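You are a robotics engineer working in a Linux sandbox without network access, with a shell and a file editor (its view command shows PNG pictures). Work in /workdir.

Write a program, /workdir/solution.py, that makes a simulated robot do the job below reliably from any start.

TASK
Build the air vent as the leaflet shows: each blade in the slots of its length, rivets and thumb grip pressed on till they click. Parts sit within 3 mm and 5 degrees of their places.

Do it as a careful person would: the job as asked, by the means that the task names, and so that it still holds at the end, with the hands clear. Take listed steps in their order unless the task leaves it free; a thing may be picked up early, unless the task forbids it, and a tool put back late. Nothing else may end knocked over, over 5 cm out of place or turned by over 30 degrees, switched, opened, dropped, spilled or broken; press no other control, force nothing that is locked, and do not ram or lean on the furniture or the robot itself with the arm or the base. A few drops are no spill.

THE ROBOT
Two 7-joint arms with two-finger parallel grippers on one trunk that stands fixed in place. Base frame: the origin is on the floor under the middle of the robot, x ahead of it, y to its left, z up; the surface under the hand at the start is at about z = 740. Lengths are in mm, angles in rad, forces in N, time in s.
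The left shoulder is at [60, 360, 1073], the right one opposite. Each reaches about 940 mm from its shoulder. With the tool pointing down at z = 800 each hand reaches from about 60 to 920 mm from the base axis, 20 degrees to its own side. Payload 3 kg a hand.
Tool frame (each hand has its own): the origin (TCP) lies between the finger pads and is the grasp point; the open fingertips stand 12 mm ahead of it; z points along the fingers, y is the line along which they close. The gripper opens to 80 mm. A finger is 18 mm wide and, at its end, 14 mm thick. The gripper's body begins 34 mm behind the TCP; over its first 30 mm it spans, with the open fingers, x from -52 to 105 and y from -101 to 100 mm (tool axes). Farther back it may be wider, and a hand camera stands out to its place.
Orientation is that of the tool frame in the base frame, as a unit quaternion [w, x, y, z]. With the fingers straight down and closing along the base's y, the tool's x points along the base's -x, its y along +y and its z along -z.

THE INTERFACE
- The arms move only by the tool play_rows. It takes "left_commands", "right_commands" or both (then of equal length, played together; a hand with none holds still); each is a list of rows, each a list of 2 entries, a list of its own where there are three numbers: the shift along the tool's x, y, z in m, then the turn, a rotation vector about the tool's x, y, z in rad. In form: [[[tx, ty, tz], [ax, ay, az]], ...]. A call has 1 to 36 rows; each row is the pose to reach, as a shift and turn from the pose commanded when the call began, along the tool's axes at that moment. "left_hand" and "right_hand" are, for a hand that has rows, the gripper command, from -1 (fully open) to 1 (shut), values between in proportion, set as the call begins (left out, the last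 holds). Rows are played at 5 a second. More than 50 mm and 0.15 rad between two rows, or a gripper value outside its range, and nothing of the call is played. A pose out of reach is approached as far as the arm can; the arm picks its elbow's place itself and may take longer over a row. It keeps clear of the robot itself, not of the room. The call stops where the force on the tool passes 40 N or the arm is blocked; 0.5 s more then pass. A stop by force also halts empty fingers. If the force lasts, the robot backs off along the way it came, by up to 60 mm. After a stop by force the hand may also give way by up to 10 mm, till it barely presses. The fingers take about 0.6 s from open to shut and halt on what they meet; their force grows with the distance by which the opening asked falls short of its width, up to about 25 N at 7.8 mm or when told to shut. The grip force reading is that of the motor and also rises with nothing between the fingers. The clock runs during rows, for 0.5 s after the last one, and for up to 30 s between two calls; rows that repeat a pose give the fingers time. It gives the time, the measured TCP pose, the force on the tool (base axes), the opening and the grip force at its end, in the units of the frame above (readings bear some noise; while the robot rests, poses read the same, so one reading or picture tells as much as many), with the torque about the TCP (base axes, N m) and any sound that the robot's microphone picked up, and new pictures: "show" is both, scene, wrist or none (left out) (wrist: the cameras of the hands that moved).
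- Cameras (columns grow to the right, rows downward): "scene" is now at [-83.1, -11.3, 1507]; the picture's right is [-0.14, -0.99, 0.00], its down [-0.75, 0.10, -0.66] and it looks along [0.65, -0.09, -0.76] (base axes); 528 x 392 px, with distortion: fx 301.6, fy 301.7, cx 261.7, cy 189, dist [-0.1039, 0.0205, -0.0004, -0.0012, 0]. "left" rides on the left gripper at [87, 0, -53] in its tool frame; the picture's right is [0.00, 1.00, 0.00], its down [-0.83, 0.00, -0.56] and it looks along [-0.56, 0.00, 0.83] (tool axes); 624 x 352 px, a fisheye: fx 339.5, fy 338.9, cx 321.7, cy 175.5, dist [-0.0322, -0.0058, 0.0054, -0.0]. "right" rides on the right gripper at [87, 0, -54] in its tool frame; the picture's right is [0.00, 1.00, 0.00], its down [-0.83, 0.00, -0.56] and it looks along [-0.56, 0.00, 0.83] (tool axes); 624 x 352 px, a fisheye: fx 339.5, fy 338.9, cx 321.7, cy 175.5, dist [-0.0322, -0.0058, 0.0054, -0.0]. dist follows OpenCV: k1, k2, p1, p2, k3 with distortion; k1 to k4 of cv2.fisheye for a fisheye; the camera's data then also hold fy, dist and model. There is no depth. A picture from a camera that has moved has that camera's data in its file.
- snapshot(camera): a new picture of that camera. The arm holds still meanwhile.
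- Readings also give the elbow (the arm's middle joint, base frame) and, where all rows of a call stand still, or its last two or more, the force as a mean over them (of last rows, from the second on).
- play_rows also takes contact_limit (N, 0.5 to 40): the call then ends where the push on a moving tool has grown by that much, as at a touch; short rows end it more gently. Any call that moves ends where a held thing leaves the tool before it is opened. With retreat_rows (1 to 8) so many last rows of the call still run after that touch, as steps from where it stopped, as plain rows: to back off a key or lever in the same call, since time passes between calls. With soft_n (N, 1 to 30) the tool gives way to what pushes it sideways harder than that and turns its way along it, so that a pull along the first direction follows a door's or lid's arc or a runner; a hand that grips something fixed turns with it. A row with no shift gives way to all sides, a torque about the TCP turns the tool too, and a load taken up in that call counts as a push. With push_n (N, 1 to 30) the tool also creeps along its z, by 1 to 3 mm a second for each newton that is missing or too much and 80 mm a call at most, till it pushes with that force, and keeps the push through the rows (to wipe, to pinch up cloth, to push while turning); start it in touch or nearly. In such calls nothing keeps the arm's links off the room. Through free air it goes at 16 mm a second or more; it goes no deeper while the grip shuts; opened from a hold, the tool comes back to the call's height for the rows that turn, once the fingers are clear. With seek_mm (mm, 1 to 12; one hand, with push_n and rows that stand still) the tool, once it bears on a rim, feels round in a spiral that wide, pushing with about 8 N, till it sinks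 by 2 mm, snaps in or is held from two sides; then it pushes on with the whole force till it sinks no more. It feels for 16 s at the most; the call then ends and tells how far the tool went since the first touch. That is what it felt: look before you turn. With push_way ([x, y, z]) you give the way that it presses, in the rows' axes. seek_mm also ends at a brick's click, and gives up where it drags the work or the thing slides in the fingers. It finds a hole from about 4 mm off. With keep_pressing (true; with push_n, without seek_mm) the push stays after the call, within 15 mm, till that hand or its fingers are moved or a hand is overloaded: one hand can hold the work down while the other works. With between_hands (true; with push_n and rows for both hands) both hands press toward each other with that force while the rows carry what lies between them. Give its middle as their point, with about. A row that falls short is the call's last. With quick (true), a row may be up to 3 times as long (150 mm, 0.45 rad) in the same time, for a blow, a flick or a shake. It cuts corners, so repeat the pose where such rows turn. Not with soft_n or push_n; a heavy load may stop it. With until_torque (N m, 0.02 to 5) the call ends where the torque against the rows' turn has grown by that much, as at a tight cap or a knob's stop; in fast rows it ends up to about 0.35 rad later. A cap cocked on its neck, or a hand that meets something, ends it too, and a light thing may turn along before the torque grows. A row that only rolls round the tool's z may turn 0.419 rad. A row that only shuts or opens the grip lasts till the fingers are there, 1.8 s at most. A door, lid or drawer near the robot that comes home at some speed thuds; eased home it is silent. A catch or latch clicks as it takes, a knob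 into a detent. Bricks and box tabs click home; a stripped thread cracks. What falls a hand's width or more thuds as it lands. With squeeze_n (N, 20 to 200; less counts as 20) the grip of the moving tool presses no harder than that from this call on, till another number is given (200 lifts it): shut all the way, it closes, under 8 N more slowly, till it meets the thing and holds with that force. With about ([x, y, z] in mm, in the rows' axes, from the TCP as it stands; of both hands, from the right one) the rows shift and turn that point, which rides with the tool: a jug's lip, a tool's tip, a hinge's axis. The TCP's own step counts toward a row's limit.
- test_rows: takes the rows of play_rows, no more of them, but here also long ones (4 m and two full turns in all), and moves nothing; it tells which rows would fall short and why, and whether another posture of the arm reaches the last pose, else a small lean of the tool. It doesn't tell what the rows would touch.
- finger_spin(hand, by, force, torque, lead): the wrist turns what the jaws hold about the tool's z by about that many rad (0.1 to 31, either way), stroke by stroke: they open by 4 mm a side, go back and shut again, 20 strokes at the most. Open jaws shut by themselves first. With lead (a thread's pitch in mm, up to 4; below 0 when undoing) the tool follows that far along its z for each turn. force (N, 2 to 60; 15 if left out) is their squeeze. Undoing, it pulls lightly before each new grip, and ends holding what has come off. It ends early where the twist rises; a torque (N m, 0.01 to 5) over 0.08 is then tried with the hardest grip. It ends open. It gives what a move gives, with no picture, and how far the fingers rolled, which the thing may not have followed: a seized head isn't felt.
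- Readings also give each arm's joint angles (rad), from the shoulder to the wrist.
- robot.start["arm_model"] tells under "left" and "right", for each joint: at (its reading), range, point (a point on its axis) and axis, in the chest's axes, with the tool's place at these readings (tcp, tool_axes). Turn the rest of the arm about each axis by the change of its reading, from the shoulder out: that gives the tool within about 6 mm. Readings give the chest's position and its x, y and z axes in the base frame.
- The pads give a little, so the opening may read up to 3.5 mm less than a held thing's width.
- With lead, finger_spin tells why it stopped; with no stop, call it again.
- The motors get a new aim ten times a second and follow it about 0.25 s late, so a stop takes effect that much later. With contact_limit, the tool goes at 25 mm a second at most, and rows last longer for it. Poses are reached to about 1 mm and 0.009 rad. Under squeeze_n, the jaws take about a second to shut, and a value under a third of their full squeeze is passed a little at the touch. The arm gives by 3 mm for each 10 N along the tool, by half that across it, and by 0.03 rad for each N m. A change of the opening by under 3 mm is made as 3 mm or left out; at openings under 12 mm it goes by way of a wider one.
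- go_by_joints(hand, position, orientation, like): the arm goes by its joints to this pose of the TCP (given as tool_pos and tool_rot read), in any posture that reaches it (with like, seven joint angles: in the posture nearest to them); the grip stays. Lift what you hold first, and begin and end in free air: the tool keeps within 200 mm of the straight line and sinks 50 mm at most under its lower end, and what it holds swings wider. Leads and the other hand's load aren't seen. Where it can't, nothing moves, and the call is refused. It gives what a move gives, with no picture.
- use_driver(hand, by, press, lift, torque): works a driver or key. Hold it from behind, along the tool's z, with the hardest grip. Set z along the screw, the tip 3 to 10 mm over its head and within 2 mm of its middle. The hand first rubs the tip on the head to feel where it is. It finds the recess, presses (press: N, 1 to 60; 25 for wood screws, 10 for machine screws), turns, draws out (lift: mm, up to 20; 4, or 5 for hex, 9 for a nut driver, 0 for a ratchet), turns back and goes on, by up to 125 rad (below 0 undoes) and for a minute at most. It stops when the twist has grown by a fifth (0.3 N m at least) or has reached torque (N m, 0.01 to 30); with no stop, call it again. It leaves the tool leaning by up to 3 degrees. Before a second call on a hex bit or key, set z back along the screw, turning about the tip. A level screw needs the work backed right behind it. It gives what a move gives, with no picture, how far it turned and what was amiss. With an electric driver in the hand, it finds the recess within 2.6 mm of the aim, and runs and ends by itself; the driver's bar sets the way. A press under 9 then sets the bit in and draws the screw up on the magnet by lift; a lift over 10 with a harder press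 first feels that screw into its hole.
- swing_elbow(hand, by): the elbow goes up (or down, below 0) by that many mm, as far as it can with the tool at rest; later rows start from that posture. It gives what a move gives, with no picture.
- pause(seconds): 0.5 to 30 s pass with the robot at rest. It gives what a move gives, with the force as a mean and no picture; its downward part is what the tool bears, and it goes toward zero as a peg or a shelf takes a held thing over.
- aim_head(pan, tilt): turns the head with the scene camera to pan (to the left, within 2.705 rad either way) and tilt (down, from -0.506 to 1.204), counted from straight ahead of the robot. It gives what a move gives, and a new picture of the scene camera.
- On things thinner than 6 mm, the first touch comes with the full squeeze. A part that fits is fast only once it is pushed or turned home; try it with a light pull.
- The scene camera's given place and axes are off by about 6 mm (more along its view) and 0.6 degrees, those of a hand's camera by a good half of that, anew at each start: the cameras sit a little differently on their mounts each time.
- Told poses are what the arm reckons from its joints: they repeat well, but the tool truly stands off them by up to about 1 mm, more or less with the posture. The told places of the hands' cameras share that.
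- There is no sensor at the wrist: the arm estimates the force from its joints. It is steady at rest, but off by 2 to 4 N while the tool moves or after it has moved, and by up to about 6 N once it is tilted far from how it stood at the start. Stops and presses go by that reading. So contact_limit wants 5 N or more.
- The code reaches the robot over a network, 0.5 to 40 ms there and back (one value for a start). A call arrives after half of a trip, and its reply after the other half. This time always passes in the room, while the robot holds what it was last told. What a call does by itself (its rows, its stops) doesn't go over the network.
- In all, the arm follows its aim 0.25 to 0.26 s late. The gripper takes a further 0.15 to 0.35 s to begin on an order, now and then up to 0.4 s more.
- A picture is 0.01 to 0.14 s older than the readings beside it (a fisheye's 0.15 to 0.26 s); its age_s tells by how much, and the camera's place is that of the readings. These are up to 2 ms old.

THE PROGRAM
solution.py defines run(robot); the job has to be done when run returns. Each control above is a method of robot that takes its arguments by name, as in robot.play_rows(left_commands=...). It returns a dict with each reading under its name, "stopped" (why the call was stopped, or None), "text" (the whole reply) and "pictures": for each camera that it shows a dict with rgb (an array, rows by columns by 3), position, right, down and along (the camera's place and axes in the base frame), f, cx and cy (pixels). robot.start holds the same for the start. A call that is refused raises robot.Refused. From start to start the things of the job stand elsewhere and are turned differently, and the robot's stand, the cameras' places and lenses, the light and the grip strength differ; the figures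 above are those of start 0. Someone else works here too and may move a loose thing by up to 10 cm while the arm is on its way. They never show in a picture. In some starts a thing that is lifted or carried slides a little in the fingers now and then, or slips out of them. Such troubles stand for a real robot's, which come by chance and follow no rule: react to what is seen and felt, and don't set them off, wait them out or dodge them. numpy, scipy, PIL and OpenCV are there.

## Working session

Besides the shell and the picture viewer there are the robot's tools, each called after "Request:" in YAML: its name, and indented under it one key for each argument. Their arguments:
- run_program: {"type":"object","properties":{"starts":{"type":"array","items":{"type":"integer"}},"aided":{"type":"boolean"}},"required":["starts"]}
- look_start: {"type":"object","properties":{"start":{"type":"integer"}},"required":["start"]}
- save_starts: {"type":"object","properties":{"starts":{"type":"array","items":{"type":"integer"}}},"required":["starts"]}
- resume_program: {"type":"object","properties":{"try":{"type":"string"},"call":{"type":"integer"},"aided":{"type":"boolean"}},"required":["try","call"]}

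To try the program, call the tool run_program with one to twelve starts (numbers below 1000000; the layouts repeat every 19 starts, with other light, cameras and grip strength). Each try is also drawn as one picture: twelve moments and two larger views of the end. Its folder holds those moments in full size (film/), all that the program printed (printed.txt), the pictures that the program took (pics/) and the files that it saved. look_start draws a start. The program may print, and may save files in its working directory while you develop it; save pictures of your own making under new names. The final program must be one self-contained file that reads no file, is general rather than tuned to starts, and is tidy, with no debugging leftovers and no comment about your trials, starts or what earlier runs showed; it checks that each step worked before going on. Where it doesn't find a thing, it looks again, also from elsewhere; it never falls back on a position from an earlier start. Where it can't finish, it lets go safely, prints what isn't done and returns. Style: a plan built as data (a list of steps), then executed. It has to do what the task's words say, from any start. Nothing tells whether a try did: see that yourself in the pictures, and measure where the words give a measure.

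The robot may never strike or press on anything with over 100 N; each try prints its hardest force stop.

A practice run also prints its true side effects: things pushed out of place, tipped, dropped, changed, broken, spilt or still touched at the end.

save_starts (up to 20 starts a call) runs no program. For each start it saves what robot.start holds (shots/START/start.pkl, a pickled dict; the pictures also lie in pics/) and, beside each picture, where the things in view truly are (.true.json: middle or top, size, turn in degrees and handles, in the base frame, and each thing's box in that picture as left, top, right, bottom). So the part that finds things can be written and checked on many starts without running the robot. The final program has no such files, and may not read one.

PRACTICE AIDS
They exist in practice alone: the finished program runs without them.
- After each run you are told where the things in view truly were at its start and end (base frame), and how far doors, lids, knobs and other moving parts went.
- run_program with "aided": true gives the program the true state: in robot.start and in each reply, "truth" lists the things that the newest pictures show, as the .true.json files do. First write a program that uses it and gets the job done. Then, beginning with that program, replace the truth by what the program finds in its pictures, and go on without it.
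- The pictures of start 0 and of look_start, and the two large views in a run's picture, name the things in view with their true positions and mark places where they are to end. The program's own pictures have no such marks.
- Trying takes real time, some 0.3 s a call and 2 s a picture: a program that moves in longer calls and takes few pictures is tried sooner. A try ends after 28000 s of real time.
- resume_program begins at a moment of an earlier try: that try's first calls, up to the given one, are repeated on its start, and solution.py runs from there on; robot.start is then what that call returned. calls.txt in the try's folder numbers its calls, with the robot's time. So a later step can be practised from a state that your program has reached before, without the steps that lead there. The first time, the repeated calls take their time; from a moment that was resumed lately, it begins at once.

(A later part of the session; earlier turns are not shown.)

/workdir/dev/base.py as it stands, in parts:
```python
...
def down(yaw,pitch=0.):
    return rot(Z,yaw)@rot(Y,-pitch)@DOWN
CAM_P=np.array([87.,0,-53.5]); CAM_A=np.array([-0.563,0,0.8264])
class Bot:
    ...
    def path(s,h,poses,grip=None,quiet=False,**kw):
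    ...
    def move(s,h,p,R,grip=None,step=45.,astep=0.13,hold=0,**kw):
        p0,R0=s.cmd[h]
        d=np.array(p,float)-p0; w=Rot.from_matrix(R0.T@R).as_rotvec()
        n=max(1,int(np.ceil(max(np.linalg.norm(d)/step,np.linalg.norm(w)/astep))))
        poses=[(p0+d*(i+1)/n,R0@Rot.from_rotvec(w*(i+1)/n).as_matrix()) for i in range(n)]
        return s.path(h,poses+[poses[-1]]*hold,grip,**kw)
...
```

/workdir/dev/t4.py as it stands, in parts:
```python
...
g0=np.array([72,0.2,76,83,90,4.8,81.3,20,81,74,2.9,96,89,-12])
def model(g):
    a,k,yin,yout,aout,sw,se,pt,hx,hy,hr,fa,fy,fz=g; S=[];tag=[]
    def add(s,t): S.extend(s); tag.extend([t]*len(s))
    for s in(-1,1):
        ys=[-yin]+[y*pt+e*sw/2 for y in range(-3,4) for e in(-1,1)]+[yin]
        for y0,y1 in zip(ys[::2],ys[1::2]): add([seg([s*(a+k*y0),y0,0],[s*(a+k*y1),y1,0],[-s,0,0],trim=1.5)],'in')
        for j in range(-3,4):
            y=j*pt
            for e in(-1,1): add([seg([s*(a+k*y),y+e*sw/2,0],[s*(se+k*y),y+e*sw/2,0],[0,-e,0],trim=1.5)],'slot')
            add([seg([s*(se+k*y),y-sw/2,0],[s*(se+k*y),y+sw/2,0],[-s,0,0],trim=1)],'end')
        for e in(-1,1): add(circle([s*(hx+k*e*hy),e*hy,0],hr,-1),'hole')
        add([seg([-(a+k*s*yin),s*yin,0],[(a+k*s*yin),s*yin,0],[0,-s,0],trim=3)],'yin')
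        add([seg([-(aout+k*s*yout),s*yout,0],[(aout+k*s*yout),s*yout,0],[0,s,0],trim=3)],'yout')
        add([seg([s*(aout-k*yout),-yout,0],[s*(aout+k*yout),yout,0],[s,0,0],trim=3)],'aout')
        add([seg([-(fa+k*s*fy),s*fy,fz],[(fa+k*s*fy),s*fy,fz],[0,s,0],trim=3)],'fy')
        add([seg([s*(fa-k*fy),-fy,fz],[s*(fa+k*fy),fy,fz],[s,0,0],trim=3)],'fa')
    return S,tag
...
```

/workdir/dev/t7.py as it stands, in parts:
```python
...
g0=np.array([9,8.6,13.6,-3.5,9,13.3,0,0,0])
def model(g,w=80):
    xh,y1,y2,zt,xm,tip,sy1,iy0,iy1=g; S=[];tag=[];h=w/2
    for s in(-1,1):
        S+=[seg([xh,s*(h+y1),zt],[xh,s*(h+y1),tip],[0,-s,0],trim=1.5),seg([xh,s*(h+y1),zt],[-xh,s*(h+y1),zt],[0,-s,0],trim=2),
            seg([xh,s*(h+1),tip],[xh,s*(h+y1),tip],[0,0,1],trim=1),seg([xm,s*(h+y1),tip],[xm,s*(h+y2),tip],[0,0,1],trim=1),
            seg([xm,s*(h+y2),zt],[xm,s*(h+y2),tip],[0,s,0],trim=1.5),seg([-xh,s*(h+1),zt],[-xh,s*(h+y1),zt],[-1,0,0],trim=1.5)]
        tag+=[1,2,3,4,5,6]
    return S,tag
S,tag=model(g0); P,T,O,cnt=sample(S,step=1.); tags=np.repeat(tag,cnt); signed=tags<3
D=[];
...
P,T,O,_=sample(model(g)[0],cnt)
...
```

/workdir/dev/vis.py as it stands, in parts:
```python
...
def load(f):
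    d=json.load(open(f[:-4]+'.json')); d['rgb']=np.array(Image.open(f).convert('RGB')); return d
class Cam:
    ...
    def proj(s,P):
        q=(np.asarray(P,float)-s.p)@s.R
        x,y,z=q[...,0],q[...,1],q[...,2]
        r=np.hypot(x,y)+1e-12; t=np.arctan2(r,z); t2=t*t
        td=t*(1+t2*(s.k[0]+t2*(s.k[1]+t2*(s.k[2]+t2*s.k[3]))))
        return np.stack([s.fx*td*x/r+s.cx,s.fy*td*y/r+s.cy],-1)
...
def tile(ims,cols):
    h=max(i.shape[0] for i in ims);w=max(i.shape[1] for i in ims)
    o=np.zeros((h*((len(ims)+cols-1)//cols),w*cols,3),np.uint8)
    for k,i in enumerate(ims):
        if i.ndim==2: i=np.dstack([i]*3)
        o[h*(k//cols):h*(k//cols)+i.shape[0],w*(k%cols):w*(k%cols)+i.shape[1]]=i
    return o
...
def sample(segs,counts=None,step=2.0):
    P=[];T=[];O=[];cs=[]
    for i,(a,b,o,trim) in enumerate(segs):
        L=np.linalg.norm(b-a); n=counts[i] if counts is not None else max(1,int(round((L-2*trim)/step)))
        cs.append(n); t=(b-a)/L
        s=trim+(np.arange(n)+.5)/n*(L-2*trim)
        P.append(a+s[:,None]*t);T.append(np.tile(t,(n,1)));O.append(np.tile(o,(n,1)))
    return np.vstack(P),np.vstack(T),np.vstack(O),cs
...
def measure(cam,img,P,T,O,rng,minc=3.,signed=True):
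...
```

View /workdir/pics/a.png

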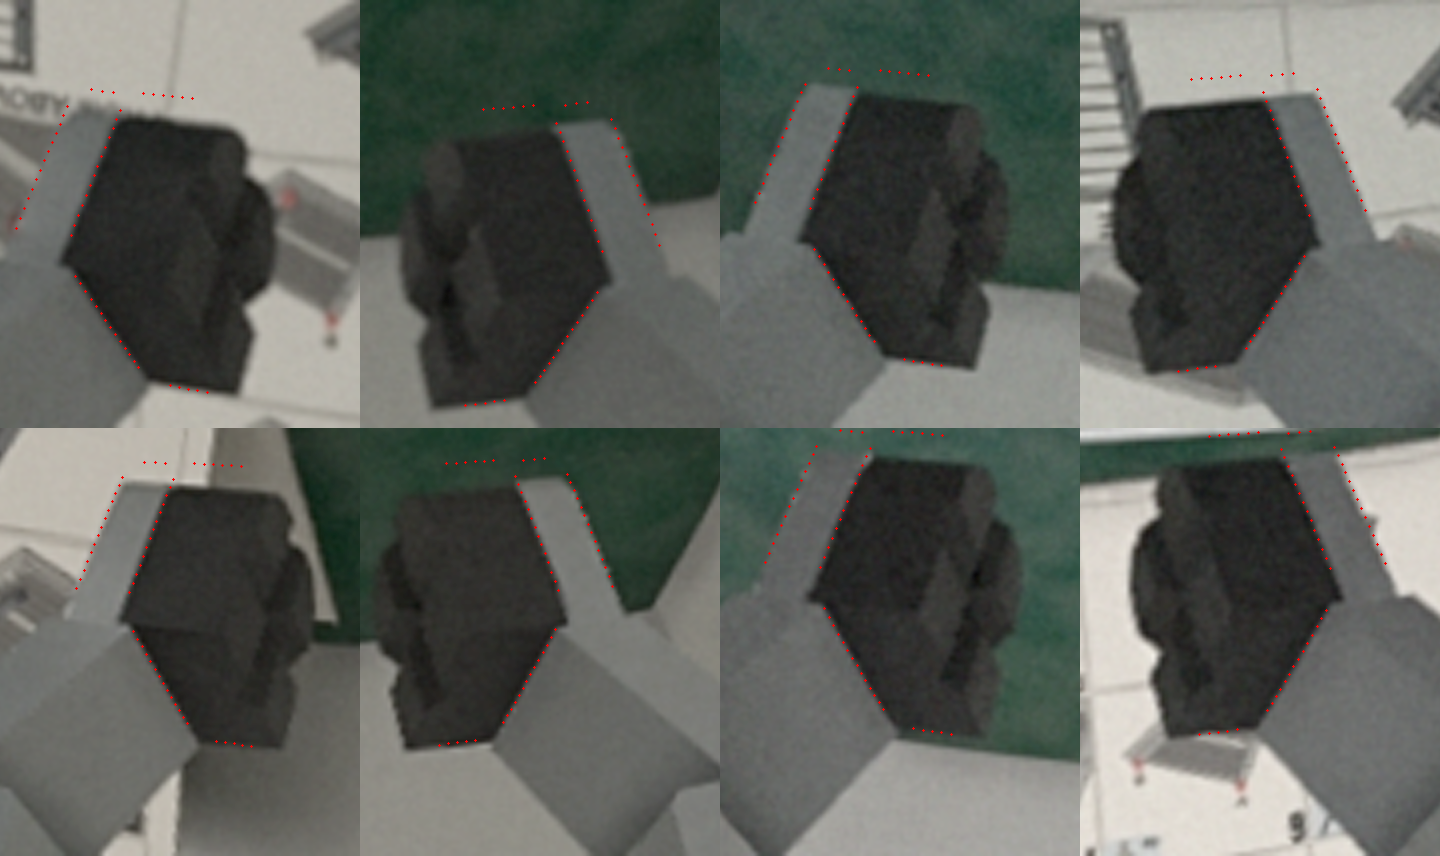

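```bash
cd /workdir; cat dev/base.py > solution.py; cat >> solution.py <<'E'
def run(robot):
    b=Bot(robot); log=[]
    fr=[t for t in robot.start['truth'] if t['name']=='vent frame'][0]; F=np.array(fr['centre']); F[2]=754
    def shot(h,tag):
        r=robot.snapshot(camera=h); log.append((h,tag,{k:v for k,v in b.r.items() if k not in('pictures','truth')},r['pictures'][h]))
    for h,s in(('right',1),('left',-1)):
        o='left' if s>0 else 'right'
        b.move(o,[420,s*400,1000],down(0))
        for k,(yaw,pi,d) in enumerate(((0,-0.3,230),(0.9,0.,200),(1.8,0,200),(1.8,-0.3,230),(0.9,0.2,230),(-0.6,0,200),(0,0,170))):
            R=down(s*yaw,pi); cam=F-d*(R@CAM_A)
            b.move(h,cam-R@CAM_P,R,hold=0,grip={2:0.,3:0.5,4:-1}.get(k))
            if k in(0,1,5): shot(h,'early')
            b.r=robot.pause(seconds=1.5); shot(h,'late')
        b.move(h,[450,-s*300,950],down(0))
    pickle.dump((fr,log,robot.start['arm_model']),open('cal.pkl','wb'))
    if abs(F[0]-598)<1:
        b.move('left',[420,400,1000],down(0)); L=[]
        for p,yaw,pi in (([500,-300,900],0,0.7),([500,-300,900],1.57,0.7),([500,-300,900],1.57,-0.7),([500,-300,900],3,-0.7),([500,-300,900],3,0.5),([500,-300,850],1.57,0),([350,-200,850],1.57,0),([330,-350,830],0.7,0),([550,0,850],1.57,-1.),([550,0,850],1.57,0),([500,-300,900],0,0)):
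            b.move('right',p,down(yaw,pi)); print(b.r['right_joint angles'])
        r=robot.test_rows(right_commands=[[[-0.2,0,0],[0,0,0]],[[-0.45,0,0],[0,0,0]]]); print(r)
        r=robot.test_rows(right_commands=[[[0,0,0],[0,0,1]],[[0,0,0],[0,0,2.5]]]); print(r)
        r=robot.test_rows(right_commands=[[[0,0,0],[0,0,-1]]]); print(r)
        b.move('right',[500,-300,900],down(-1.2)); b.move('right',[500,-300,900],down(-2.3));print(b.r['right_joint angles'])
E
```

```text
(no output)
```

Request:
run_program:
  starts: [0,1,3,11]
  aided: true

```text
start 0: the program ran to its end; ended at 107 s after 69 calls; force stops 0; side effects: none; picture: runs/007_start0/film.png
truly, at the start (base frame, mm): vent frame middle [598.0, -62.0, 750.0], turned -80.0 degrees; black vent blade middle [530.0, 190.0, 758.0], turned -112.0 degrees; black vent blade middle [458.0, 219.0, 758.0], turned -112.0 degrees; black vent blade middle [579.0, 170.0, 758.0], turned -112.0 degrees; silver vent blade middle [506.0, 199.0, 760.0], turned -112.0 degrees; black vent blade middle [434.0, 229.0, 758.0], turned -112.0 degrees; black vent blade middle [555.0, 180.0, 758.0], turned -112.0 degrees; black vent blade middle [482.0, 209.0, 758.0], turned -112.0 degrees; keeper rail middle [324.0, -350.0, 744.0], turned 171.0 degrees; keeper rail middle [578.0, -278.0, 744.0], turned 126.0 degrees; push rivet middle [781.0, -373.0, 746.0], turned 31.0 degrees; push rivet middle [506.0, -379.0, 746.0], turned 79.0 degrees; push rivet middle [722.0, -284.0, 746.0], turned -70.0 degrees; push rivet middle [427.0, -264.0, 746.0], turned -108.0 degrees; red thumb grip middle [407.0, -90.0, 746.0], turned 100.0 degrees; blade rack middle [506.0, 199.0, 748.0], turned -112.0 degrees
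truly, at the end (base frame, mm): vent frame middle [598.0, -62.0, 750.0], turned -80.0 degrees; black vent blade middle [530.0, 190.0, 758.0], turned -112.0 degrees; black vent blade middle [458.0, 219.0, 758.0], turned -112.0 degrees; black vent blade middle [579.0, 170.0, 758.0], turned -112.0 degrees; silver vent blade middle [506.0, 199.0, 760.0], turned -112.0 degrees; black vent blade middle [434.0, 229.0, 758.0], turned -112.0 degrees; black vent blade middle [555.0, 180.0, 758.0], turned -112.0 degrees; black vent blade middle [482.0, 209.0, 758.0], turned -112.0 degrees; keeper rail middle [324.0, -350.0, 744.0], turned 171.0 degrees; keeper rail middle [578.0, -278.0, 744.0], turned 126.0 degrees; push rivet middle [781.0, -373.0, 746.0], turned 31.0 degrees; push rivet middle [506.0, -379.0, 746.0], turned 79.0 degrees; push rivet middle [722.0, -284.0, 746.0], turned -70.0 degrees; push rivet middle [427.0, -264.0, 746.0], turned -108.0 degrees; red thumb grip middle [407.0, -90.0, 746.0], turned 100.0 degrees; rivet stand middle [620.0, -370.0, 750.0], turned -90.0 degrees
0, 178.0, 20.0], 'yaw': -80.0, 'tilt': 0, 'foot_top_z': [740.0, 760.0]}, {'name': 'black vent blade', 'centre': [530.0, 190.0, 758.0], 'size': [137.0, 4.0, 20.0], 'yaw': -112.0, 'tilt': 0, 'foot_top_z': [748.0, 768.0]}, {'name': 'black vent blade', 'centre': [458.0, 219.0, 758.0], 'size': [145.0, 4.0, 20.0], 'yaw': -112.0, 'tilt': 0, 'foot_top_z': [748.0, 768.0]}, {'name': 'black vent blade', 'centre': [579.0, 170.0, 758.0], 'size': [153.0, 4.0, 20.0], 'yaw': -112.0, 'tilt': 0, 'foot_top_z': [748.0, 768.0]}, {'name': 'silver vent blade', 'centre': [506.0, 199.0, 760.0], 'size': [161.0, 4.0, 23.0], 'yaw': -112.0, 'tilt': 0, 'foot_top_z': [748.0, 771.0]}, {'name': 'black vent blade', 'centre':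 [434.0, 229.0, 758.0], 'size': [169.0, 4.0, 20.0], 'yaw': -112.0, 'tilt': 0, 'foot_top_z': [748.0, 768.0]}, {'name': 'black vent blade', 'centre': [555.0, 180.0, 758.0], 'size': [177.0, 4.0, 20.0], 'yaw': -112.0, 'tilt': 0, 'foot_top_z': [748.0, 768.0]}, {'name': 'black vent blade', 'centre': [482.0, 209.0, 758.0], 'size': [185.0, 4.0, 20.0], 'yaw': -112.0, 'tilt': 0, 'foot_top_z': [748.0, 768.0]}, {'name': 'keeper rail', 'centre': [324.0, -350.0, 744.0], 'size': [16.0, 166.0, 9.0], 'yaw': 171.0, 'tilt': 0, 'foot_top_z': [740.0, 749.0]}, {'name': 'keeper rail', 'centre': [578.0, -278.0, 744.0], 'size': [16.0, 166.0, 9.0], 'yaw': 126.0, 'tilt': 0, 'foot_top_z': [740.0, 749.0]}, {'name': 'push rivet', 'centre': [781.0, -373.0, 746.0], 'size': [13.0, 13.0, 24.0], 'yaw': 31.0, 'tilt': 90, 'foot_top_z': [740.0, 753.0]}, {'name': 'push rivet', 'centre': [722.0, -284.0, 746.0], 'size': [13.0, 13.0, 24.0], 'yaw': -70.0, 'tilt': 90, 'foot_top_z': [740.0, 753.0]}, {'name': 'red thumb grip', 'centre': [407.0, -90.0, 746.0], 'size': [26.0, 13.0, 16.0], 'yaw': 100.0, 'tilt': 90, 'foot_top_z': [740.0, 753.0]}, {'name': 'rivet stand', 'centre': [620.0, -370.0, 750.0], 'size': [40.0, 144.0, 20.0], 'yaw': -90.0, 'tilt': 0, 'foot_top_z': [740.0, 760.0]}, {'name': 'blade rack', 'centre': [506.0, 199.0, 748.0], 'size': [120.0, 186.0, 16.0], 'yaw': -112.0, 'tilt': 0, 'foot_top_z': [740.0, 756.0]}, {'name': 'glossy strip', 'centre': [560.0, -685.0, 758.0], 'size': [8.0, 185.0, 5.0], 'yaw': -90.0, 'tilt': 0, 'foot_top_z': [756.0, 761.0]}], 'pictures': {}}
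right [ 500. -300.  900.] err [ 0.1  0.9 -0.4] [-1. -2. -4.] F [0.2, -0.5, 0.0] w 79.5 t 104.4
right [ 500. -300.  900.] err [ 0.3  0.3 -0.4] [-3. -3. -4.] F [-1.0, 0.2, 0.6] w 79.5 t 106.7
[-1.412, -0.981, 1.578, 2.48, 1.185, 1.11, 1.648]

start 1: the program ran to its end; ended at 66 s after 52 calls; force stops 0; side effects: none; picture: runs/007_start1/film.png
truly, at the start (base frame, mm): vent frame middle [494.0, 15.0, 750.0], turned -1.0 degrees; black vent blade middle [570.0, 246.0, 758.0], turned -102.0 degrees; black vent blade middle [494.0, 263.0, 758.0], turned -102.0 degrees; black vent blade middle [621.0, 235.0, 758.0], turned -102.0 degrees; silver vent blade middle [545.0, 252.0, 760.0], turned -102.0 degrees; black vent blade middle [469.0, 268.0, 758.0], turned -102.0 degrees; black vent blade middle [596.0, 240.0, 758.0], turned -102.0 degrees; black vent blade middle [519.0, 257.0, 758.0], turned -102.0 degrees; keeper rail middle [572.0, -134.0, 744.0], turned -113.0 degrees; keeper rail middle [537.0, -249.0, 744.0], turned -104.0 degrees; push rivet middle [468.0, -376.0, 746.0], turned -122.0 degrees; push rivet middle [699.0, 17.0, 746.0], turned -139.0 degrees; push rivet middle [689.0, -147.0, 746.0], turned 100.0 degrees; push rivet middle [431.0, -164.0, 746.0], turned -22.0 degrees; red thumb grip middle [680.0, -216.0, 746.0], turned -60.0 degrees; rivet stand middle [620.0, -320.0, 750.0], turned -90.0 degrees
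truly, at the end (base frame, mm): vent frame middle [494.0, 15.0, 750.0], turned -1.0 degrees; black vent blade middle [570.0, 246.0, 758.0], turned -102.0 degrees; black vent blade middle [494.0, 263.0, 758.0], turned -102.0 degrees; black vent blade middle [621.0, 235.0, 758.0], turned -102.0 degrees; silver vent blade middle [545.0, 252.0, 760.0], turned -102.0 degrees; black vent blade middle [469.0, 268.0, 758.0], turned -102.0 degrees; black vent blade middle [596.0, 240.0, 758.0], turned -102.0 degrees; black vent blade middle [519.0, 257.0, 758.0], turned -102.0 degrees; keeper rail middle [572.0, -134.0, 744.0], turned -113.0 degrees; keeper rail middle [537.0, -249.0, 744.0], turned -104.0 degrees; push rivet middle [468.0, -376.0, 746.0], turned -122.0 degrees; push rivet middle [699.0, 17.0, 746.0], turned -139.0 degrees; push rivet middle [689.0, -147.0, 746.0], turned 100.0 degrees; push rivet middle [431.0, -164.0, 746.0], turned -22.0 degrees; red thumb grip middle [680.0, -216.0, 746.0], turned -60.0 degrees; blade rack middle [545.0, 252.0, 748.0], turned -102.0 degrees
left [ 420.  400. 1000.] err [-0.6 -0.3  0.2] [-2. -2.  0.] F [-1.7, -1.7, 1.3] w 80.0 t 1.9
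right [493.8  15.  897. ] err [ 0.13 -0.7   0.77] [-2. -1.  0.] F [2.0, 0.0, -0.2] w 80.0 t 4.8
right [478.1  -5.1 865.8] err [ 0.31 -0.25 -0.78] [-0.  0.  0.] F [0.8, -1.1, -0.1] w 80.0 t 9.8
right [499.8  -9.9 865.8] err [0.58 0.33 0.02] [-3. -0.  6.] F [1.3, -0.5, -1.6] w 40.0 t 13.8
right [494.1  14.8 897. ] err [0.75 0.33 0.47] [ 0. -3. -4.] F [0.4, -2.0, 0.5] w 20.0 t 17.1
right [451.2 -38.9 879.4] err [0.05 0.07 0.29] [-2. -1. -4.] F [2.4, 0.1, 0.4] w 80.0 t 21.4
right [472.9  29.5 865.8] err [ 0.53  0.75 -0.38] [-3. -3. -3.] F [0.9, 0.2, -0.3] w 80.0 t 26.4
right [485.3  15.  841. ] err [ 0.51 -0.1  -0.09] [-0. -2. -2.] F [1.1, 0.9, 0.1] w 80.0 t 30.0
right [ 450. -300.  950.] err [-0.1  0.3 -0.9] [ 4. -4.  2.] F [1.7, 0.7, 0.4] w 80.0 t 34.2
right [ 420. -400. 1000.] err [-0.2  0.4 -0.3] [ 2. -4.  2.] F [2.0, 1.3, -0.4] w 80.0 t 35.3
left [493.8  15.  897. ] err [-0.87 -0.1   0.17] [ 6. -1. -1.] F [-2.1, -1.8, 2.2] w 80.0 t 37.8
left [478.1  35.1 865.8] err [0.51 0.55 0.02] [-1. -2.  0.] F [-2.1, -1.6, 0.5] w 80.0 t 42.0
left [499.8  39.9 865.8] err [ 0.38 -0.33  0.02] [ 3. -0. -2.] F [-2.8, -0.3, 1.8] w 40.0 t 46.0
left [494.1  15.2 897. ] err [0.75 0.37 0.27] [ 1. -4.  2.] F [-2.1, -1.4, 1.6] w 20.0 t 49.3
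left [451.2  68.9 879.4] err [-0.05  0.93  0.19] [-6.  1.  4.] F [-2.0, -1.2, 0.6] w 79.5 t 53.6
left [472.9   0.5 865.8] err [-0.27  0.25  0.12] [-1.  2.  1.] F [-1.8, 0.5, 3.0] w 79.5 t 58.6
left [485.3  15.  841. ] err [-0.39  0.1   0.01] [ 2.  4. -2.] F [-1.8, -1.5, 2.0] w 79.5 t 62.2
left [450. 300. 950.] err [-0.4 -0.3 -0.3] [-4.  0.  4.] F [-1.1, -2.6, 1.3] w 79.5 t 66.1

start 3: the program ran to its end; ended at 68 s after 52 calls; force stops 0; side effects: none; picture: runs/007_start3/film.png
truly, at the start (base frame, mm): vent frame middle [418.0, 68.0, 750.0], turned -5.0 degrees; black vent blade middle [616.0, 336.0, 758.0], turned -86.0 degrees; black vent blade middle [538.0, 330.0, 758.0], turned -86.0 degrees; black vent blade middle [668.0, 339.0, 758.0], turned -86.0 degrees; silver vent blade middle [590.0, 334.0, 760.0], turned -86.0 degrees; black vent blade middle [512.0, 328.0, 758.0], turned -86.0 degrees; black vent blade middle [642.0, 337.0, 758.0], turned -86.0 degrees; black vent blade middle [564.0, 332.0, 758.0], turned -86.0 degrees; keeper rail middle [340.0, -249.0, 744.0], turned -95.0 degrees; keeper rail middle [526.0, -108.0, 744.0], turned 79.0 degrees; push rivet middle [623.0, 34.0, 746.0], turned -157.0 degrees; push rivet middle [790.0, -227.0, 746.0], turned 80.0 degrees; push rivet middle [671.0, -160.0, 746.0], turned 18.0 degrees; push rivet middle [417.0, -161.0, 746.0], turned 38.0 degrees; red thumb grip middle [571.0, -177.0, 746.0], turned -45.0 degrees; rivet stand middle [620.0, -270.0, 750.0], turned -90.0 degrees
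truly, at the end (base frame, mm): vent frame middle [418.0, 68.0, 750.0], turned -5.0 degrees; black vent blade middle [616.0, 336.0, 758.0], turned -86.0 degrees; black vent blade middle [538.0, 330.0, 758.0], turned -86.0 degrees; black vent blade middle [668.0, 339.0, 758.0], turned -86.0 degrees; silver vent blade middle [590.0, 334.0, 760.0], turned -86.0 degrees; black vent blade middle [512.0, 328.0, 758.0], turned -86.0 degrees; black vent blade middle [642.0, 337.0, 758.0], turned -86.0 degrees; black vent blade middle [564.0, 332.0, 758.0], turned -86.0 degrees; keeper rail middle [340.0, -249.0, 744.0], turned -95.0 degrees; keeper rail middle [526.0, -108.0, 744.0], turned 79.0 degrees; push rivet middle [623.0, 34.0, 746.0], turned -157.0 degrees; push rivet middle [790.0, -227.0, 746.0], turned 80.0 degrees; push rivet middle [671.0, -160.0, 746.0], turned 18.0 degrees; push rivet middle [417.0, -161.0, 746.0], turned 38.0 degrees; red thumb grip middle [571.0, -177.0, 746.0], turned -45.0 degrees; blade rack middle [590.0, 334.0, 748.0], turned -86.0 degrees
left [ 420.  400. 1000.] err [-0.1  0.3 -0.3] [-2.  0.  0.] F [1.1, 0.0, 0.7] w 79.9 t 1.3
right [417.8  68.  897. ] err [ 0.83 -0.1   0.87] [ 1. -5. -4.] F [-1.3, -0.4, 0.2] w 79.9 t 4.2
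right [402.1  47.9 865.8] err [ 0.71 -0.35  0.52] [4. 2. 0.] F [-0.2, 0.4, 0.6] w 79.9 t 8.4
right [423.8  43.1 865.8] err [-0.22 -0.47 -0.18] [-0.  3. -1.] F [-1.5, -1.5, 1.0] w 40.0 t 13.2
right [418.1  67.8 897. ] err [-0.05 -0.37  0.07] [ 1. -6. -3.] F [-0.8, -0.6, -1.0] w 20.0 t 16.6
right [375.2  14.1 879.4] err [ 0.15 -0.73  0.39] [-3. -1.  0.] F [0.3, 0.1, 2.4] w 79.5 t 20.8
right [396.9  82.5 865.8] err [-0.57 -0.15 -0.18] [-3.  3. -3.] F [-1.2, -0.8, 0.0] w 79.5 t 25.8
right [409.3  68.  841. ] err [ 0.21 -0.4   0.11] [-2.  0.  2.] F [-1.7, 0.6, 0.4] w 79.5 t 29.5
right [ 450. -300.  950.] err [ 0.5  0.6 -0.7] [-4. -0.  2.] F [-2.7, -0.6, 0.6] w 79.5 t 34.7
right [ 420. -400. 1000.] err [ 0.6  0.8 -0.8] [-0. -2.  0.] F [0.1, 0.3, -1.0] w 79.5 t 35.9
left [417.8  68.  897. ] err [-0.37  0.2   0.07] [-2. -3. -2.] F [-1.9, 1.7, 1.2] w 79.9 t 38.8
left [402.1  88.1 865.8] err [0.21 0.85 0.62] [-1. -2. -4.] F [1.3, -0.3, 0.4] w 79.9 t 43.0
left [423.8  92.9 865.8] err [-0.12  0.97  0.22] [ 2.  1. -2.] F [-0.6, 0.1, 0.3] w 40.0 t 47.0
left [418.1  68.2 897. ] err [0.45 0.77 0.57] [ 3.  0. -1.] F [0.6, 0.7, 0.5] w 20.0 t 50.4
left [375.2 121.9 879.4] err [ 0.75  0.03 -0.01] [-0. -2. -0.] F [0.5, 0.0, 0.7] w 79.9 t 55.4
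left [396.9  53.5 865.8] err [-0.07 -0.45  0.12] [1. 4. 7.] F [0.0, -1.1, 0.2] w 79.9 t 60.4
left [409.3  68.  841. ] err [ 0.31 -0.4   0.01] [ 4. -2. -2.] F [0.9, 0.1, 0.8] w 79.9 t 64.1
left [450. 300. 950.] err [ 0.  -0.5  0.1] [-4.  2. -4.] F [-0.1, -0.1, -0.2] w 79.9 t 67.9

start 11: the program ran to its end; ended at 67 s after 52 calls; force stops 0; side effects: none; picture: runs/007_start11/film.png
truly, at the start (base frame, mm): vent frame middle [520.0, 33.0, 750.0], turned 174.0 degrees; black vent blade middle [512.0, 267.0, 758.0], turned -91.0 degrees; black vent blade middle [434.0, 269.0, 758.0], turned -91.0 degrees; black vent blade middle [564.0, 266.0, 758.0], turned -91.0 degrees; silver vent blade middle [486.0, 268.0, 760.0], turned -91.0 degrees; black vent blade middle [408.0, 270.0, 758.0], turned -91.0 degrees; black vent blade middle [538.0, 267.0, 758.0], turned -91.0 degrees; black vent blade middle [460.0, 268.0, 758.0], turned -91.0 degrees; keeper rail middle [391.0, -276.0, 744.0], turned 14.0 degrees; keeper rail middle [646.0, -169.0, 744.0], turned -95.0 degrees; push rivet middle [482.0, -387.0, 746.0], turned 5.0 degrees; push rivet middle [706.0, 30.0, 746.0], turned -122.0 degrees; push rivet middle [742.0, -309.0, 746.0], turned 45.0 degrees; push rivet middle [659.0, -354.0, 746.0], turned 131.0 degrees; red thumb grip middle [700.0, -25.0, 746.0], turned -171.0 degrees; blade rack middle [486.0, 268.0, 748.0], turned -91.0 degrees
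truly, at the end (base frame, mm): vent frame middle [520.0, 33.0, 750.0], turned 174.0 degrees; black vent blade middle [512.0, 267.0, 758.0], turned -91.0 degrees; black vent blade middle [434.0, 269.0, 758.0], turned -91.0 degrees; black vent blade middle [564.0, 266.0, 758.0], turned -91.0 degrees; silver vent blade middle [486.0, 268.0, 760.0], turned -91.0 degrees; black vent blade middle [408.0, 270.0, 758.0], turned -91.0 degrees; black vent blade middle [538.0, 267.0, 758.0], turned -91.0 degrees; black vent blade middle [460.0, 268.0, 758.0], turned -91.0 degrees; keeper rail middle [391.0, -276.0, 744.0], turned 14.0 degrees; keeper rail middle [646.0, -169.0, 744.0], turned -95.0 degrees; push rivet middle [482.0, -387.0, 746.0], turned 5.0 degrees; push rivet middle [706.0, 30.0, 746.0], turned -122.0 degrees; push rivet middle [742.0, -309.0, 746.0], turned 45.0 degrees; push rivet middle [659.0, -354.0, 746.0], turned 131.0 degrees; red thumb grip middle [700.0, -25.0, 746.0], turned -171.0 degrees; blade rack middle [486.0, 268.0, 748.0], turned -91.0 degrees
left [ 420.  400. 1000.] err [ 1.   0.2 -0.2] [0. 0. 0.] F [1.1, 0.9, 0.2] w 80.2 t 2.5
right [519.8  33.  897. ] err [-0.27  0.7  -0.33] [-1. -1.  4.] F [-1.0, -0.3, 0.8] w 80.2 t 4.5
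right [504.1  12.9 865.8] err [ 0.21 -0.15 -0.78] [-2. -1.  2.] F [0.3, 0.2, 0.3] w 80.2 t 8.9
right [525.8   8.1 865.8] err [ 0.78  0.33 -0.58] [3. 0. 6.] F [-1.2, -0.3, 0.3] w 39.9 t 12.9
right [520.1  32.8 897. ] err [0.45 0.33 0.07] [-0.  3. -2.] F [0.1, -0.3, -0.6] w 20.1 t 16.2
right [477.2 -20.9 879.4] err [ 0.25 -0.63 -0.21] [ 1.  3. -8.] F [-1.5, 0.4, 0.8] w 80.2 t 20.4
right [498.9  47.5 865.8] err [ 0.53 -0.25 -0.88] [-1.  3.  1.] F [0.2, -0.4, 1.2] w 80.2 t 25.4
right [511.3  33.  841. ] err [ 0.01  0.9  -0.29] [-2.  2.  4.] F [0.3, -0.8, 1.0] w 80.2 t 29.0
right [ 450. -300.  950.] err [ 0.8  1.2 -0.2] [-2.  2. -2.] F [0.0, -0.2, -0.6] w 80.2 t 33.9
right [ 420. -400. 1000.] err [ 0.5  1.5 -0.8] [ 4. -4.  2.] F [-0.5, 0.2, 0.1] w 80.2 t 35.0
left [519.8  33.  897. ] err [ 0.63 -0.2  -0.23] [-2.  1.  0.] F [2.6, 0.3, -0.7] w 80.2 t 37.5
left [504.1  53.1 865.8] err [-0.29 -0.05 -0.48] [ 1.  2. -2.] F [2.2, 1.0, -0.9] w 80.2 t 42.5
left [525.8  57.9 865.8] err [-0.02  0.37 -0.38] [-0. -0. -3.] F [1.9, 1.3, 0.4] w 39.9 t 46.5
left [520.1  33.2 897. ] err [-0.05  0.07 -0.03] [-0. -3.  1.] F [1.5, 1.3, -0.7] w 20.1 t 49.8
left [477.2  86.9 879.4] err [ 0.25  0.23 -0.41] [-6.  1.  4.] F [0.8, 0.8, 0.9] w 80.2 t 54.0
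left [498.9  18.5 865.8] err [ 0.43  1.15 -0.98] [-3.  1.  7.] F [0.8, 2.1, -0.3] w 80.2 t 58.9
left [511.3  33.  841. ] err [ 0.31  0.   -0.49] [ 0.  2. -2.] F [1.3, -0.1, -0.5] w 80.2 t 62.5
left [450. 300. 950.] err [-0.2  0.4 -0.4] [-4. -2.  2.] F [1.7, 2.4, -0.2] w 80.2 t 66.5
```

```bash
cd /workdir; tail -n +19 runs/007_start0/printed.txt | sed -e "s/'truth'.*//; s/ err .*//" | cut -c1-700 | paste - - | cut -c1-1500
cat > dev/t8.py <<'E'
import sys,pickle; sys.path.insert(0,'/workdir/dev')
from vis import *
np.set_printoptions(suppress=True,linewidth=200,precision=2)
def quat_R(q): return Rot.from_quat([q[1],q[2],q[3],q[0]]).as_matrix()
NOM=np.array([[0,-.8264,-.563],[1,0,0],[0,-.563,.8264]])
for s in (0,1):
    fr,log,am=pickle.load(open(f'runs/007_start{s}/cal.pkl','rb'))
    for h,tag,r,d in log:
        c=Cam(d); R=quat_R(r[h+'_tool_rot']); p=np.array(r[h+'_tool_pos'])
        if s==0 or tag=='late': print(h,tag,p,c.p,R.T@(c.p-p),Rot.from_matrix(NOM.T@R.T@c.R).as_rotvec()*1000)
E
python3 dev/t8.py
```

```text
left [ 420.  400. 1000.]	right [ 500. -300.  900.]
[-1.229, -0.822, 1.705, 2.665, 2.271, 0.44, -1.426]	right [ 500. -300.  900.]
[-1.796, -0.7, 1.658, 2.452, 1.408, 1.471, -2.594]	right [ 500. -300.  900.]
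[-1.267, -1.454, 1.676, 2.386, 0.895, 1.127, -1.869]	right [ 500. -300.  900.]
[-1.354, 0.04, 1.408, 2.592, -2.346, 0.215, -0.66]	right [ 500. -300.  900.]
[-0.59, 0.291, 0.698, 2.213, -0.066, 1.189, -2.829]	right [ 500. -300.  850.]
[-0.365, 0.157, 0.473, 2.583, -0.18, 0.422, -1.304]	right [ 350. -200.  850.]
[-0.099, -0.141, 0.684, 2.937, 0.271, 0.323, -1.248]	right [ 330. -350.  830.]
[-0.946, -0.351, 1.335, 3.033, 1.075, 0.389, -1.367]	right [550.   0. 850.]
[-1.689, -1.264, 2.162, 1.272, 0.159, 1.635, -1.0]	right [550.   0. 850.]
[-1.705, -0.717, 2.293, 1.955, 0.742, 0.812, -1.405]	right [ 500. -300.  900.]
[-1.41, -0.565, 1.614, 2.524, 0.853, 0.789, -0.461]	{'stopped': None, 'text': 'right hand would fall short: row 2 (row 2: joint 1 at its end (1 is at the shoulder); short by 86.0 mm and 0.0 rad; no clear posture reaches the last pose from here)', 'right hand would fall short': 'row 2 (row 2: joint 1 at its end (1 is at the shoulder); short by 86.0 mm and 0.0 rad; no clear posture reaches the last pose from here)', 
{'stopped': None, 'text': 'every row is in reach', 'every row is in reach': '', 	{'stopped': None, 'text': 'every row is in reach', 'every row is in reach': '', 
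right [ 500. -300.  900.]	right [ 500. -300.  900.]
[-1.412, -0.981, 1.578, 2.48, 1.185, 1.11, 1.648]	
right early [598.  -62.6 897.2] [530.6 -63.3 974.4] [ 87.15  -0.72 -53.92] [ 0.66 -0.87 -1.06]
right late [597.9 -62.6 897.2] [530.6 -63.3 974.4] [ 87.06  -0.86 -53.95] [ 0.47  0.87 -0.47]
right early [582.5 -81.8 865.8] [ 529.3 -150.5  919.5] [ 86.84  -0.74 -53.78] [ 1.19  0.05 -1.56]
right late [582.5 -81.6 865.7] [ 529.3 -150.4  919.4] [ 86.92  -0.8  -53.78] [ 1.21  0.16 -1.53]
right late [603.5 -86.2 865.9] [ 623.9 -170.4  919.9] [ 86.85  -0.86 -53.65] [ 0.61  0.11 -3.06]
right late [599.  -61.6 896.7] [ 614.3 -126.6  974.1] [ 86.74  -0.33 -54.09] [ 1.58 -1.53 -2.39]
right late [ 555.7 -115.5  879.1] [ 496.9 -191.   914.5] [ 86.71  -0.96 -53.77] [ 1.02  1.29 -1.07]
right early [576.4 -46.8 865.2] [504.7   2.5 918.8] [ 86.91  -0.19 -53.77] [-0.85  1.16 -1.17]
right late [576.6 -46.9 865.2] [504.5   1.9 919. ] [ 86.85  -0.63 -54.13] [ 0.52  1.87 -2.17]
right late [589.6 -61.1 840.7] [502.7 -61.6 894.6] [ 87.01  -0.89 -53.72] [-0.15  1.39 -1.61]
left early [598.2 -61.5 897.2] [531.7 -62.  972.9] [ 85.85  -0.22 -52.75] [ 0.06 -0.92 -0.79]
left late [598.2 -61.5 897.3] [531.7 -62.  973. ] [ 85.85  -0.22 -52.75] [-0.16 -0.89 -0.69]
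left early [582.5 -42.1 866.4] [528.5  24.8 919.3] [ 85.97  -0.29 -52.91] [ 0.45  0.64 -2.76]
left late [582.5 -42.  866.3] [528.5  24.9 919.2] [ 85.97  -0.29 -52.91] [ 0.6   0.59 -2.83]
left late [603.4 -36.8 865.6] [622.6  47.1 918.2] [ 85.94  -0.11 -52.81] [ 0.96  1.55 -1.03]
left late [598.2 -61.4 897.3] [612.1   3.6 973. ] [ 85.91  -0.57 -52.62] [-0.83  1.77 -1.91]
left late [555.9  -7.7 879.2] [496.6  66.3 913.4] [ 85.92  -0.85 -52.72] [-0.72  2.64 -1.4 ]
left early [576.4 -76.1 866.2] [ 505.8 -124.9  919.2] [ 85.86  -0.42 -52.95] [-0.92 -0.46  0.04]
left late [576.6 -76.  866.4] [ 505.7 -124.6  918.9] [ 85.89  -0.49 -52.61] [ 0.72  0.07 -1.44]
left late [589.3 -62.2 840.6] [503.4 -62.9 893.2] [ 85.8   -0.53 -52.77] [ 0.25  0.28 -0.38]
right late [493.9  13.8 897.3] [427.1  13.3 974.2] [ 86.49  -0.63 -53.8 ] [ 2.46 -0.38 -0.23]
right late [478.4  -5.2 865.2] [424.8 -73.6 919. ] [ 86.9   -0.49 -53.8 ] [ 1.16  0.51 -1.12]
right late [500.2  -9.8 865.7] [520.7 -94.1 919.5] [ 86.92  -0.79 -53.53] [1.5  1.1  0.29]
right late [494.7  15.  897.2] [510.4 -50.4 974.3] [ 87.06  -0.7  -53.74] [ 0.5  -0.18  1.1 ]
right late [451.5 -38.7 879.7] [ 392.4 -114.   915.4] [ 86.92  -1.05 -53.68] [ 0.07  1.67 -1.42]
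right late [473.5  30.  865.4] [401.4  78.2 919. ] [ 86.52  -0.75 -53.93] [ 1.35  0.05 -1.04]
right late [485.9  15.3 840.5] [398.8  14.6 894.3] [ 86.99  -0.81 -53.97] [ 1.33  1.15 -0.35]
left late [493.4  15.1 897.1] [426.9  14.2 972.4] [ 85.63  -0.62 -52.54] [ 1.41 -0.52 -0.39]
left late [477.5  35.5 865.8] [423.9 102.4 918.3] [ 85.63  -0.32 -52.65] [ 1.52 -0.35 -1.28]
left late [500.1  39.6 865.7] [518.9 123.4 918.5] [ 85.96  -0.44 -52.67] [ 1.71 -0.46 -1.45]
left late [494.8  15.6 897.2] [508.9  80.5 972.8] [ 85.82  -0.57 -52.54] [ 0.43 -0.09 -1.07]
left late [451.2  69.3 879.4] [392.3 143.  913.6] [ 85.49  -0.27 -52.55] [ 1.47 -0.37 -0.78]
left late [472.5   0.8 866. ] [401.8 -47.4 918.6] [ 85.7   -0.21 -52.39] [-0.1   0.5  -0.56]
left late [485.1  15.3 840.8] [399.9  14.6 893.4] [ 85.41  -0.25 -52.26] [-0.11 -1.12 -0.3 ]
```

```bash
cd /workdir; cat > dev/t9.py <<'E'
import sys,pickle; sys.path.insert(0,'/workdir/dev')
from vis import *
np.set_printoptions(suppress=True,linewidth=200,precision=2)
def quat_R(q): return Rot.from_quat([q[1],q[2],q[3],q[0]]).as_matrix()
NOM=np.array([[0,-.8264,-.563],[1,0,0],[0,-.563,.8264]]); u,_,vt=np.linalg.svd(NOM); NOM=u@vt
rv=lambda w:Rot.from_rotvec(w).as_matrix()
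src=open('dev/t4.py').read(); exec(src[src.index('def model(g)'):src.index('S,tag=model')].replace('def model','def fmodel'))
S,tag=fmodel(np.array([72,0.2,76,83.1,90.2,4.6,81.1,20,81,74,2.87,96.3,89.4,-12.2])); FP,FT,FO,cnt=sample(S); ftags=np.repeat(tag,cnt)
src=open('dev/t7.py').read(); exec(src[src.index('def model(g'):src.index('S,tag=model')])
g=np.array([9.4,8.4,13.5,-4.2,9.1,10.3,0,0,0]); S,tag=model(g); _,_,_,cnt=sample(S,step=1.); tags=np.repeat(tag,cnt); signed=tags<3
def toolcam(d,c):
    e=dict(d); e.update(position=[86.6,0,-53.4],right=NOM[:,0],down=NOM[:,1],along=NOM[:,2]); return Cam(e,c[:3],c[3:])
sets=[]
for s in (0,1,3,11):
    fr,log,am=pickle.load(open(f'runs/007_start{s}/cal.pkl','rb'))
    for h in('right','left'):
        L=[(r,d) for hh,tag,r,d in log if hh==h and tag=='late']
        Ms=[(quat_R(r[h+'_tool_rot']).T@(Cam(d).p-r[h+'_tool_pos']),Rot.from_matrix(NOM.T@quat_R(r[h+'_tool_rot']).T@Cam(d).R).as_rotvec()) for r,d in L]
        mp=np.mean([m[0] for m in Ms],0); mR=NOM@rv(np.mean([m[1] for m in Ms],0))
        V=[]
        for r,d in L:
            c=Cam(d); R=c.R@mR.T; V.append(dict(d=d,p=c.p-R@mp,R=R,w=r[h+'_width'],im=gaussian_filter(d['rgb'].astype(float).mean(2),0.6),lg=gaussian_filter(np.log(d['rgb'].astype(float).mean(2)+15)*60,0.7)))
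        d=L[0][1]; cam=toolcam(d,np.zeros(6)); P,T,O,_=sample(model(g)[0],cnt)
        gy,gx=np.gradient(gaussian_filter(V[0]['lg'],0.8))
        cs=np.array([[a,b,c] for a in np.arange(-6,6.1,.5) for b in np.arange(-7,7.1,.5) for c in np.arange(-8,8.1,1)])
        uv=cam.proj(P); t=cam.proj(P+.1*T)-uv; t/=np.linalg.norm(t,axis=1)[:,None]; n=np.stack([-t[:,1],t[:,0]],1); n*=np.sign((n*(cam.proj(P+.1*O)-uv)).sum(1))[:,None]
        q=np.round(cam.proj(P[None]-(cs@NOM.T)[:,None])).astype(int); u=q[...,0].clip(0,623); v=q[...,1].clip(0,351)
        gg=-(gx[v,u]*n[:,0]+gy[v,u]*n[:,1]); sc=np.where(signed,np.clip(gg,-8,8),0.5*np.clip(abs(gg),0,8)).sum(1)
        x=np.r_[cs[sc.argmax()],0,0,0,fr['centre'][:2],754,np.radians(fr['yaw']),np.zeros(6*len(V))]
        sets.append(dict(s=s,h=h,V=V,x=x))
def wcam(v,c,e):
    t=toolcam(v['d'],c); R=rv(e[3:])@v['R']; t.p=v['p']+e[:3]+R@t.p; t.R=R@t.R; return t
def fw(x): R=rv([0,0,x[9]]); return FP@R.T+x[6:9],FT@R.T,FO@R.T
for it,rng in enumerate((8,5,3,2,2,2)):
    for st in sets:
        x=st['x']; P,T,O=fw(x)
        for k,v in enumerate(st['V']):
            cam=wcam(v,x[:6],x[10+6*k:16+6*k]); q,n,ok,b=measure(cam,v['im'],P,T,O,rng); ok&=~((q[:,1]>250)&(abs(q[:,0]-320)<280))
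            vv=cam.p-P; hv=(vv*O).sum(1)/vv[:,2]; ok&=~(np.isin(ftags,['fa','fy'])&(hv<-0.25)); ok&=~(np.isin(ftags,['aout','yout'])&(hv>-0.55))
            if it<1: ok&=np.isin(ftags,['fa','fy','aout','yout','hole'])
            v['M']=(q,n,ok); P2,T2,O2,_=sample(model(g,v['w'])[0],cnt); cam=toolcam(v['d'],x[:6])
            q,n,ok,b=measure(cam,v['lg'],P2,T2,O2,min(rng,3)); q2,n2,ok2,b2=measure(cam,v['lg'],P2,T2,O2,min(rng,3),6,False)
            v['N']=(np.where(signed[:,None],q,q2),n,np.where(signed,ok,ok2))
    for rep in range(2):
        A=np.zeros((6,6));bb=np.zeros(6);keep=[]
        for st in sets:
            x=st['x']; N=len(x); H=np.zeros((N+6,N+6)); b=np.zeros(N+6); med=[]
            for k,v in enumerate(st['V']):
                idx=np.r_[0:10,10+6*k:16+6*k,N:N+6]
                def r(y):
                    q,n,ok=v['M']; a=((wcam(v,y[:6],y[10:16]).proj(fw(y)[0][ok])-q[ok])*n[ok]).sum(1)
                    q,n,ok=v['N']; return np.r_[a,((toolcam(v['d'],y[:6]).proj(sample(model(np.r_[y[16:],0,0,0],v['w'])[0],cnt)[0][ok])-q[ok])*n[ok]).sum(1)]
                y=np.r_[x,g[:6]][idx]; r0=r(y); J=np.stack([(r(y+1e-5*e)-r0)/1e-5 for e in np.eye(len(y))],1); w=1/(1+(r0/(.2*rng))**2)*1.0
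                H[np.ix_(idx,idx)]+=J.T@(J*w[:,None]); b[idx]+=J.T@(r0*w); med.append(np.median(abs(r0)))
            W=np.r_[[1/3]*3,[1/.005]*3,0,0,0,0,np.tile([1/.4]*3+[1/.0015]*3,len(st['V']))]**2
            H[:N,:N]+=np.diag(W); b[:N]+=W*x; Hi=np.linalg.inv(H[:N,:N]); A+=H[N:,N:]-H[N:,:N]@Hi@H[:N,N:]; bb+=b[N:]-H[N:,:N]@Hi@b[:N]; keep.append((Hi,H[:N,N:],b[:N])); st['med']=med
        dg=-np.linalg.solve(A+np.eye(6),bb); g[:6]+=dg
        for st,(Hi,B,b) in zip(sets,keep): st['x']=st['x']-Hi@(b+B@dg)
    print(g[:6])
for st in sets:
    x=st['x']; e=x[10:].reshape(-1,6)*[1,1,1,1e3,1e3,1e3]
    print(st['s'],st['h'],x[:3],x[3:6]*1e3,x[6:9],np.degrees(x[9]).round(2),'sd',e.std(0),'max',abs(e).max(0),np.round(max(st['med']),2))
print(sets[0]['x'][10:].reshape(-1,6)*[1,1,1,1e3,1e3,1e3])
for t in range(1,7):
    rr=np.concatenate([((toolcam(v['d'],st['x'][:6]).proj(sample(model(g,v['w'])[0],cnt)[0])-v['N'][0])*v['N'][1]).sum(1)[v['N'][2]&(tags==t)] for st in sets for v in st['V']]); print(t,len(rr),np.median(rr).round(2),np.median(abs(rr)).round(2))
for t in sorted(set(ftags)):
    rr=np.concatenate([((wcam(v,st['x'][:6],st['x'][10+6*k:16+6*k]).proj(fw(st['x'])[0])-v['M'][0])*v['M'][1]).sum(1)[v['M'][2]&(ftags==t)] for st in sets for k,v in enumerate(st['V'])]); print(t,len(rr),np.median(rr).round(2),np.median(abs(rr)).round(2))
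E
time OMP_NUM_THREADS=1 python3 dev/t9.py
```

```text
[ 9.73  8.83 13.86 -5.11  9.87  8.6 ]
[ 9.67  8.92 13.9  -5.64  9.88  8.08]
[ 9.63  8.99 13.92 -5.56  9.9   8.18]
[ 9.61  9.   13.9  -5.43  9.9   8.31]
[ 9.61  9.01 13.9  -5.41  9.91  8.33]
[ 9.61  9.02 13.9  -5.41  9.92  8.33]
0 right [ 0.47 -0.76 -2.12] [ 0.13  8.82 -3.66] [597.92 -61.85 753.87] -79.76 sd [0.18 0.2  0.18 0.26 0.29 0.3 ] max [0.27 0.37 0.38 0.48 0.79 0.46] 0.24
0 left [ 1.76 -1.69  0.86] [ 5.12 -1.48 -6.66] [598.94 -61.14 753.39] -79.74 sd [0.18 0.19 0.08 0.48 0.36 0.16] max [0.32 0.27 0.15 0.84 1.09 0.27] 0.23
1 right [-1.71  1.25 -3.87] [0.74 0.25 0.03] [494.18  14.29 753.83] -1.21 sd [0.22 0.19 0.19 0.22 0.3  0.31] max [0.37 0.4  0.25 0.36 0.59 0.63] 0.29
1 left [ 1.15  1.28 -9.25] [3.96 2.79 1.99] [494.27  14.99 753.67] -1.3 sd [0.15 0.23 0.13 0.27 0.23 0.25] max [0.24 0.35 0.2  0.67 0.43 0.33] 0.24
3 right [-0.97  0.45 -6.35] [6.31 5.57 3.74] [418.28  68.38 753.73] -5.05 sd [0.2  0.12 0.21 0.51 0.49 0.23] max [0.31 0.18 0.44 0.85 0.78 0.42] 0.3
3 left [-1.16  0.38 -8.65] [ 4.26 -2.24 -0.12] [417.8   68.46 753.45] -5.12 sd [0.14 0.15 0.17 0.49 0.22 0.4 ] max [0.24 0.23 0.33 0.99 0.77 0.76] 0.23
11 right [-0.03  2.65 -2.79] [ 1.04  5.54 -1.04] [519.71  33.14 753.91] 174.3 sd [0.3  0.29 0.13 0.12 0.47 0.28] max [0.45 0.61 0.24 0.51 1.   0.44] 0.25
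11 left [ 0.07  2.77 -3.94] [ 2.27  2.78 -2.75] [519.41  33.43 754.18] 174.09 sd [0.17 0.23 0.15 0.37 0.27 0.15] max [0.31 0.35 0.3  0.51 0.53 0.27] 0.35
[[ 0.27  0.05 -0.08  0.1  -0.08 -0.03]
 [-0.05  0.14  0.08  0.19  0.33  0.33]
 [-0.22  0.11  0.05 -0.07  0.79  0.37]
 [-0.2   0.26 -0.22  0.39  0.57  0.26]
 [-0.1   0.02  0.38  0.48  0.08 -0.08]
 [ 0.08 -0.37 -0.13 -0.02  0.68 -0.31]
 [ 0.22 -0.22 -0.09 -0.35  0.31 -0.46]]
1 1344 0.05 0.17
2 1650 -0.08 0.15
3 476 0.13 0.25
4 290 -0.21 0.24
5 1202 0.02 0.3
6 318 -0.2 0.26
aout 1791 -0.08 0.1
end 588 0.08 0.29
fa 2607 0.04 0.15
fy 3039 0.16 0.19
hole 1730 -0.12 0.31
in 4029 -0.01 0.17
slot 3620 -0.24 0.38
yin 6033 0.04 0.18
yout 2203 -0.11 0.13
real	0m11.175s
user	0m10.641s
sys	0m0.431s
```

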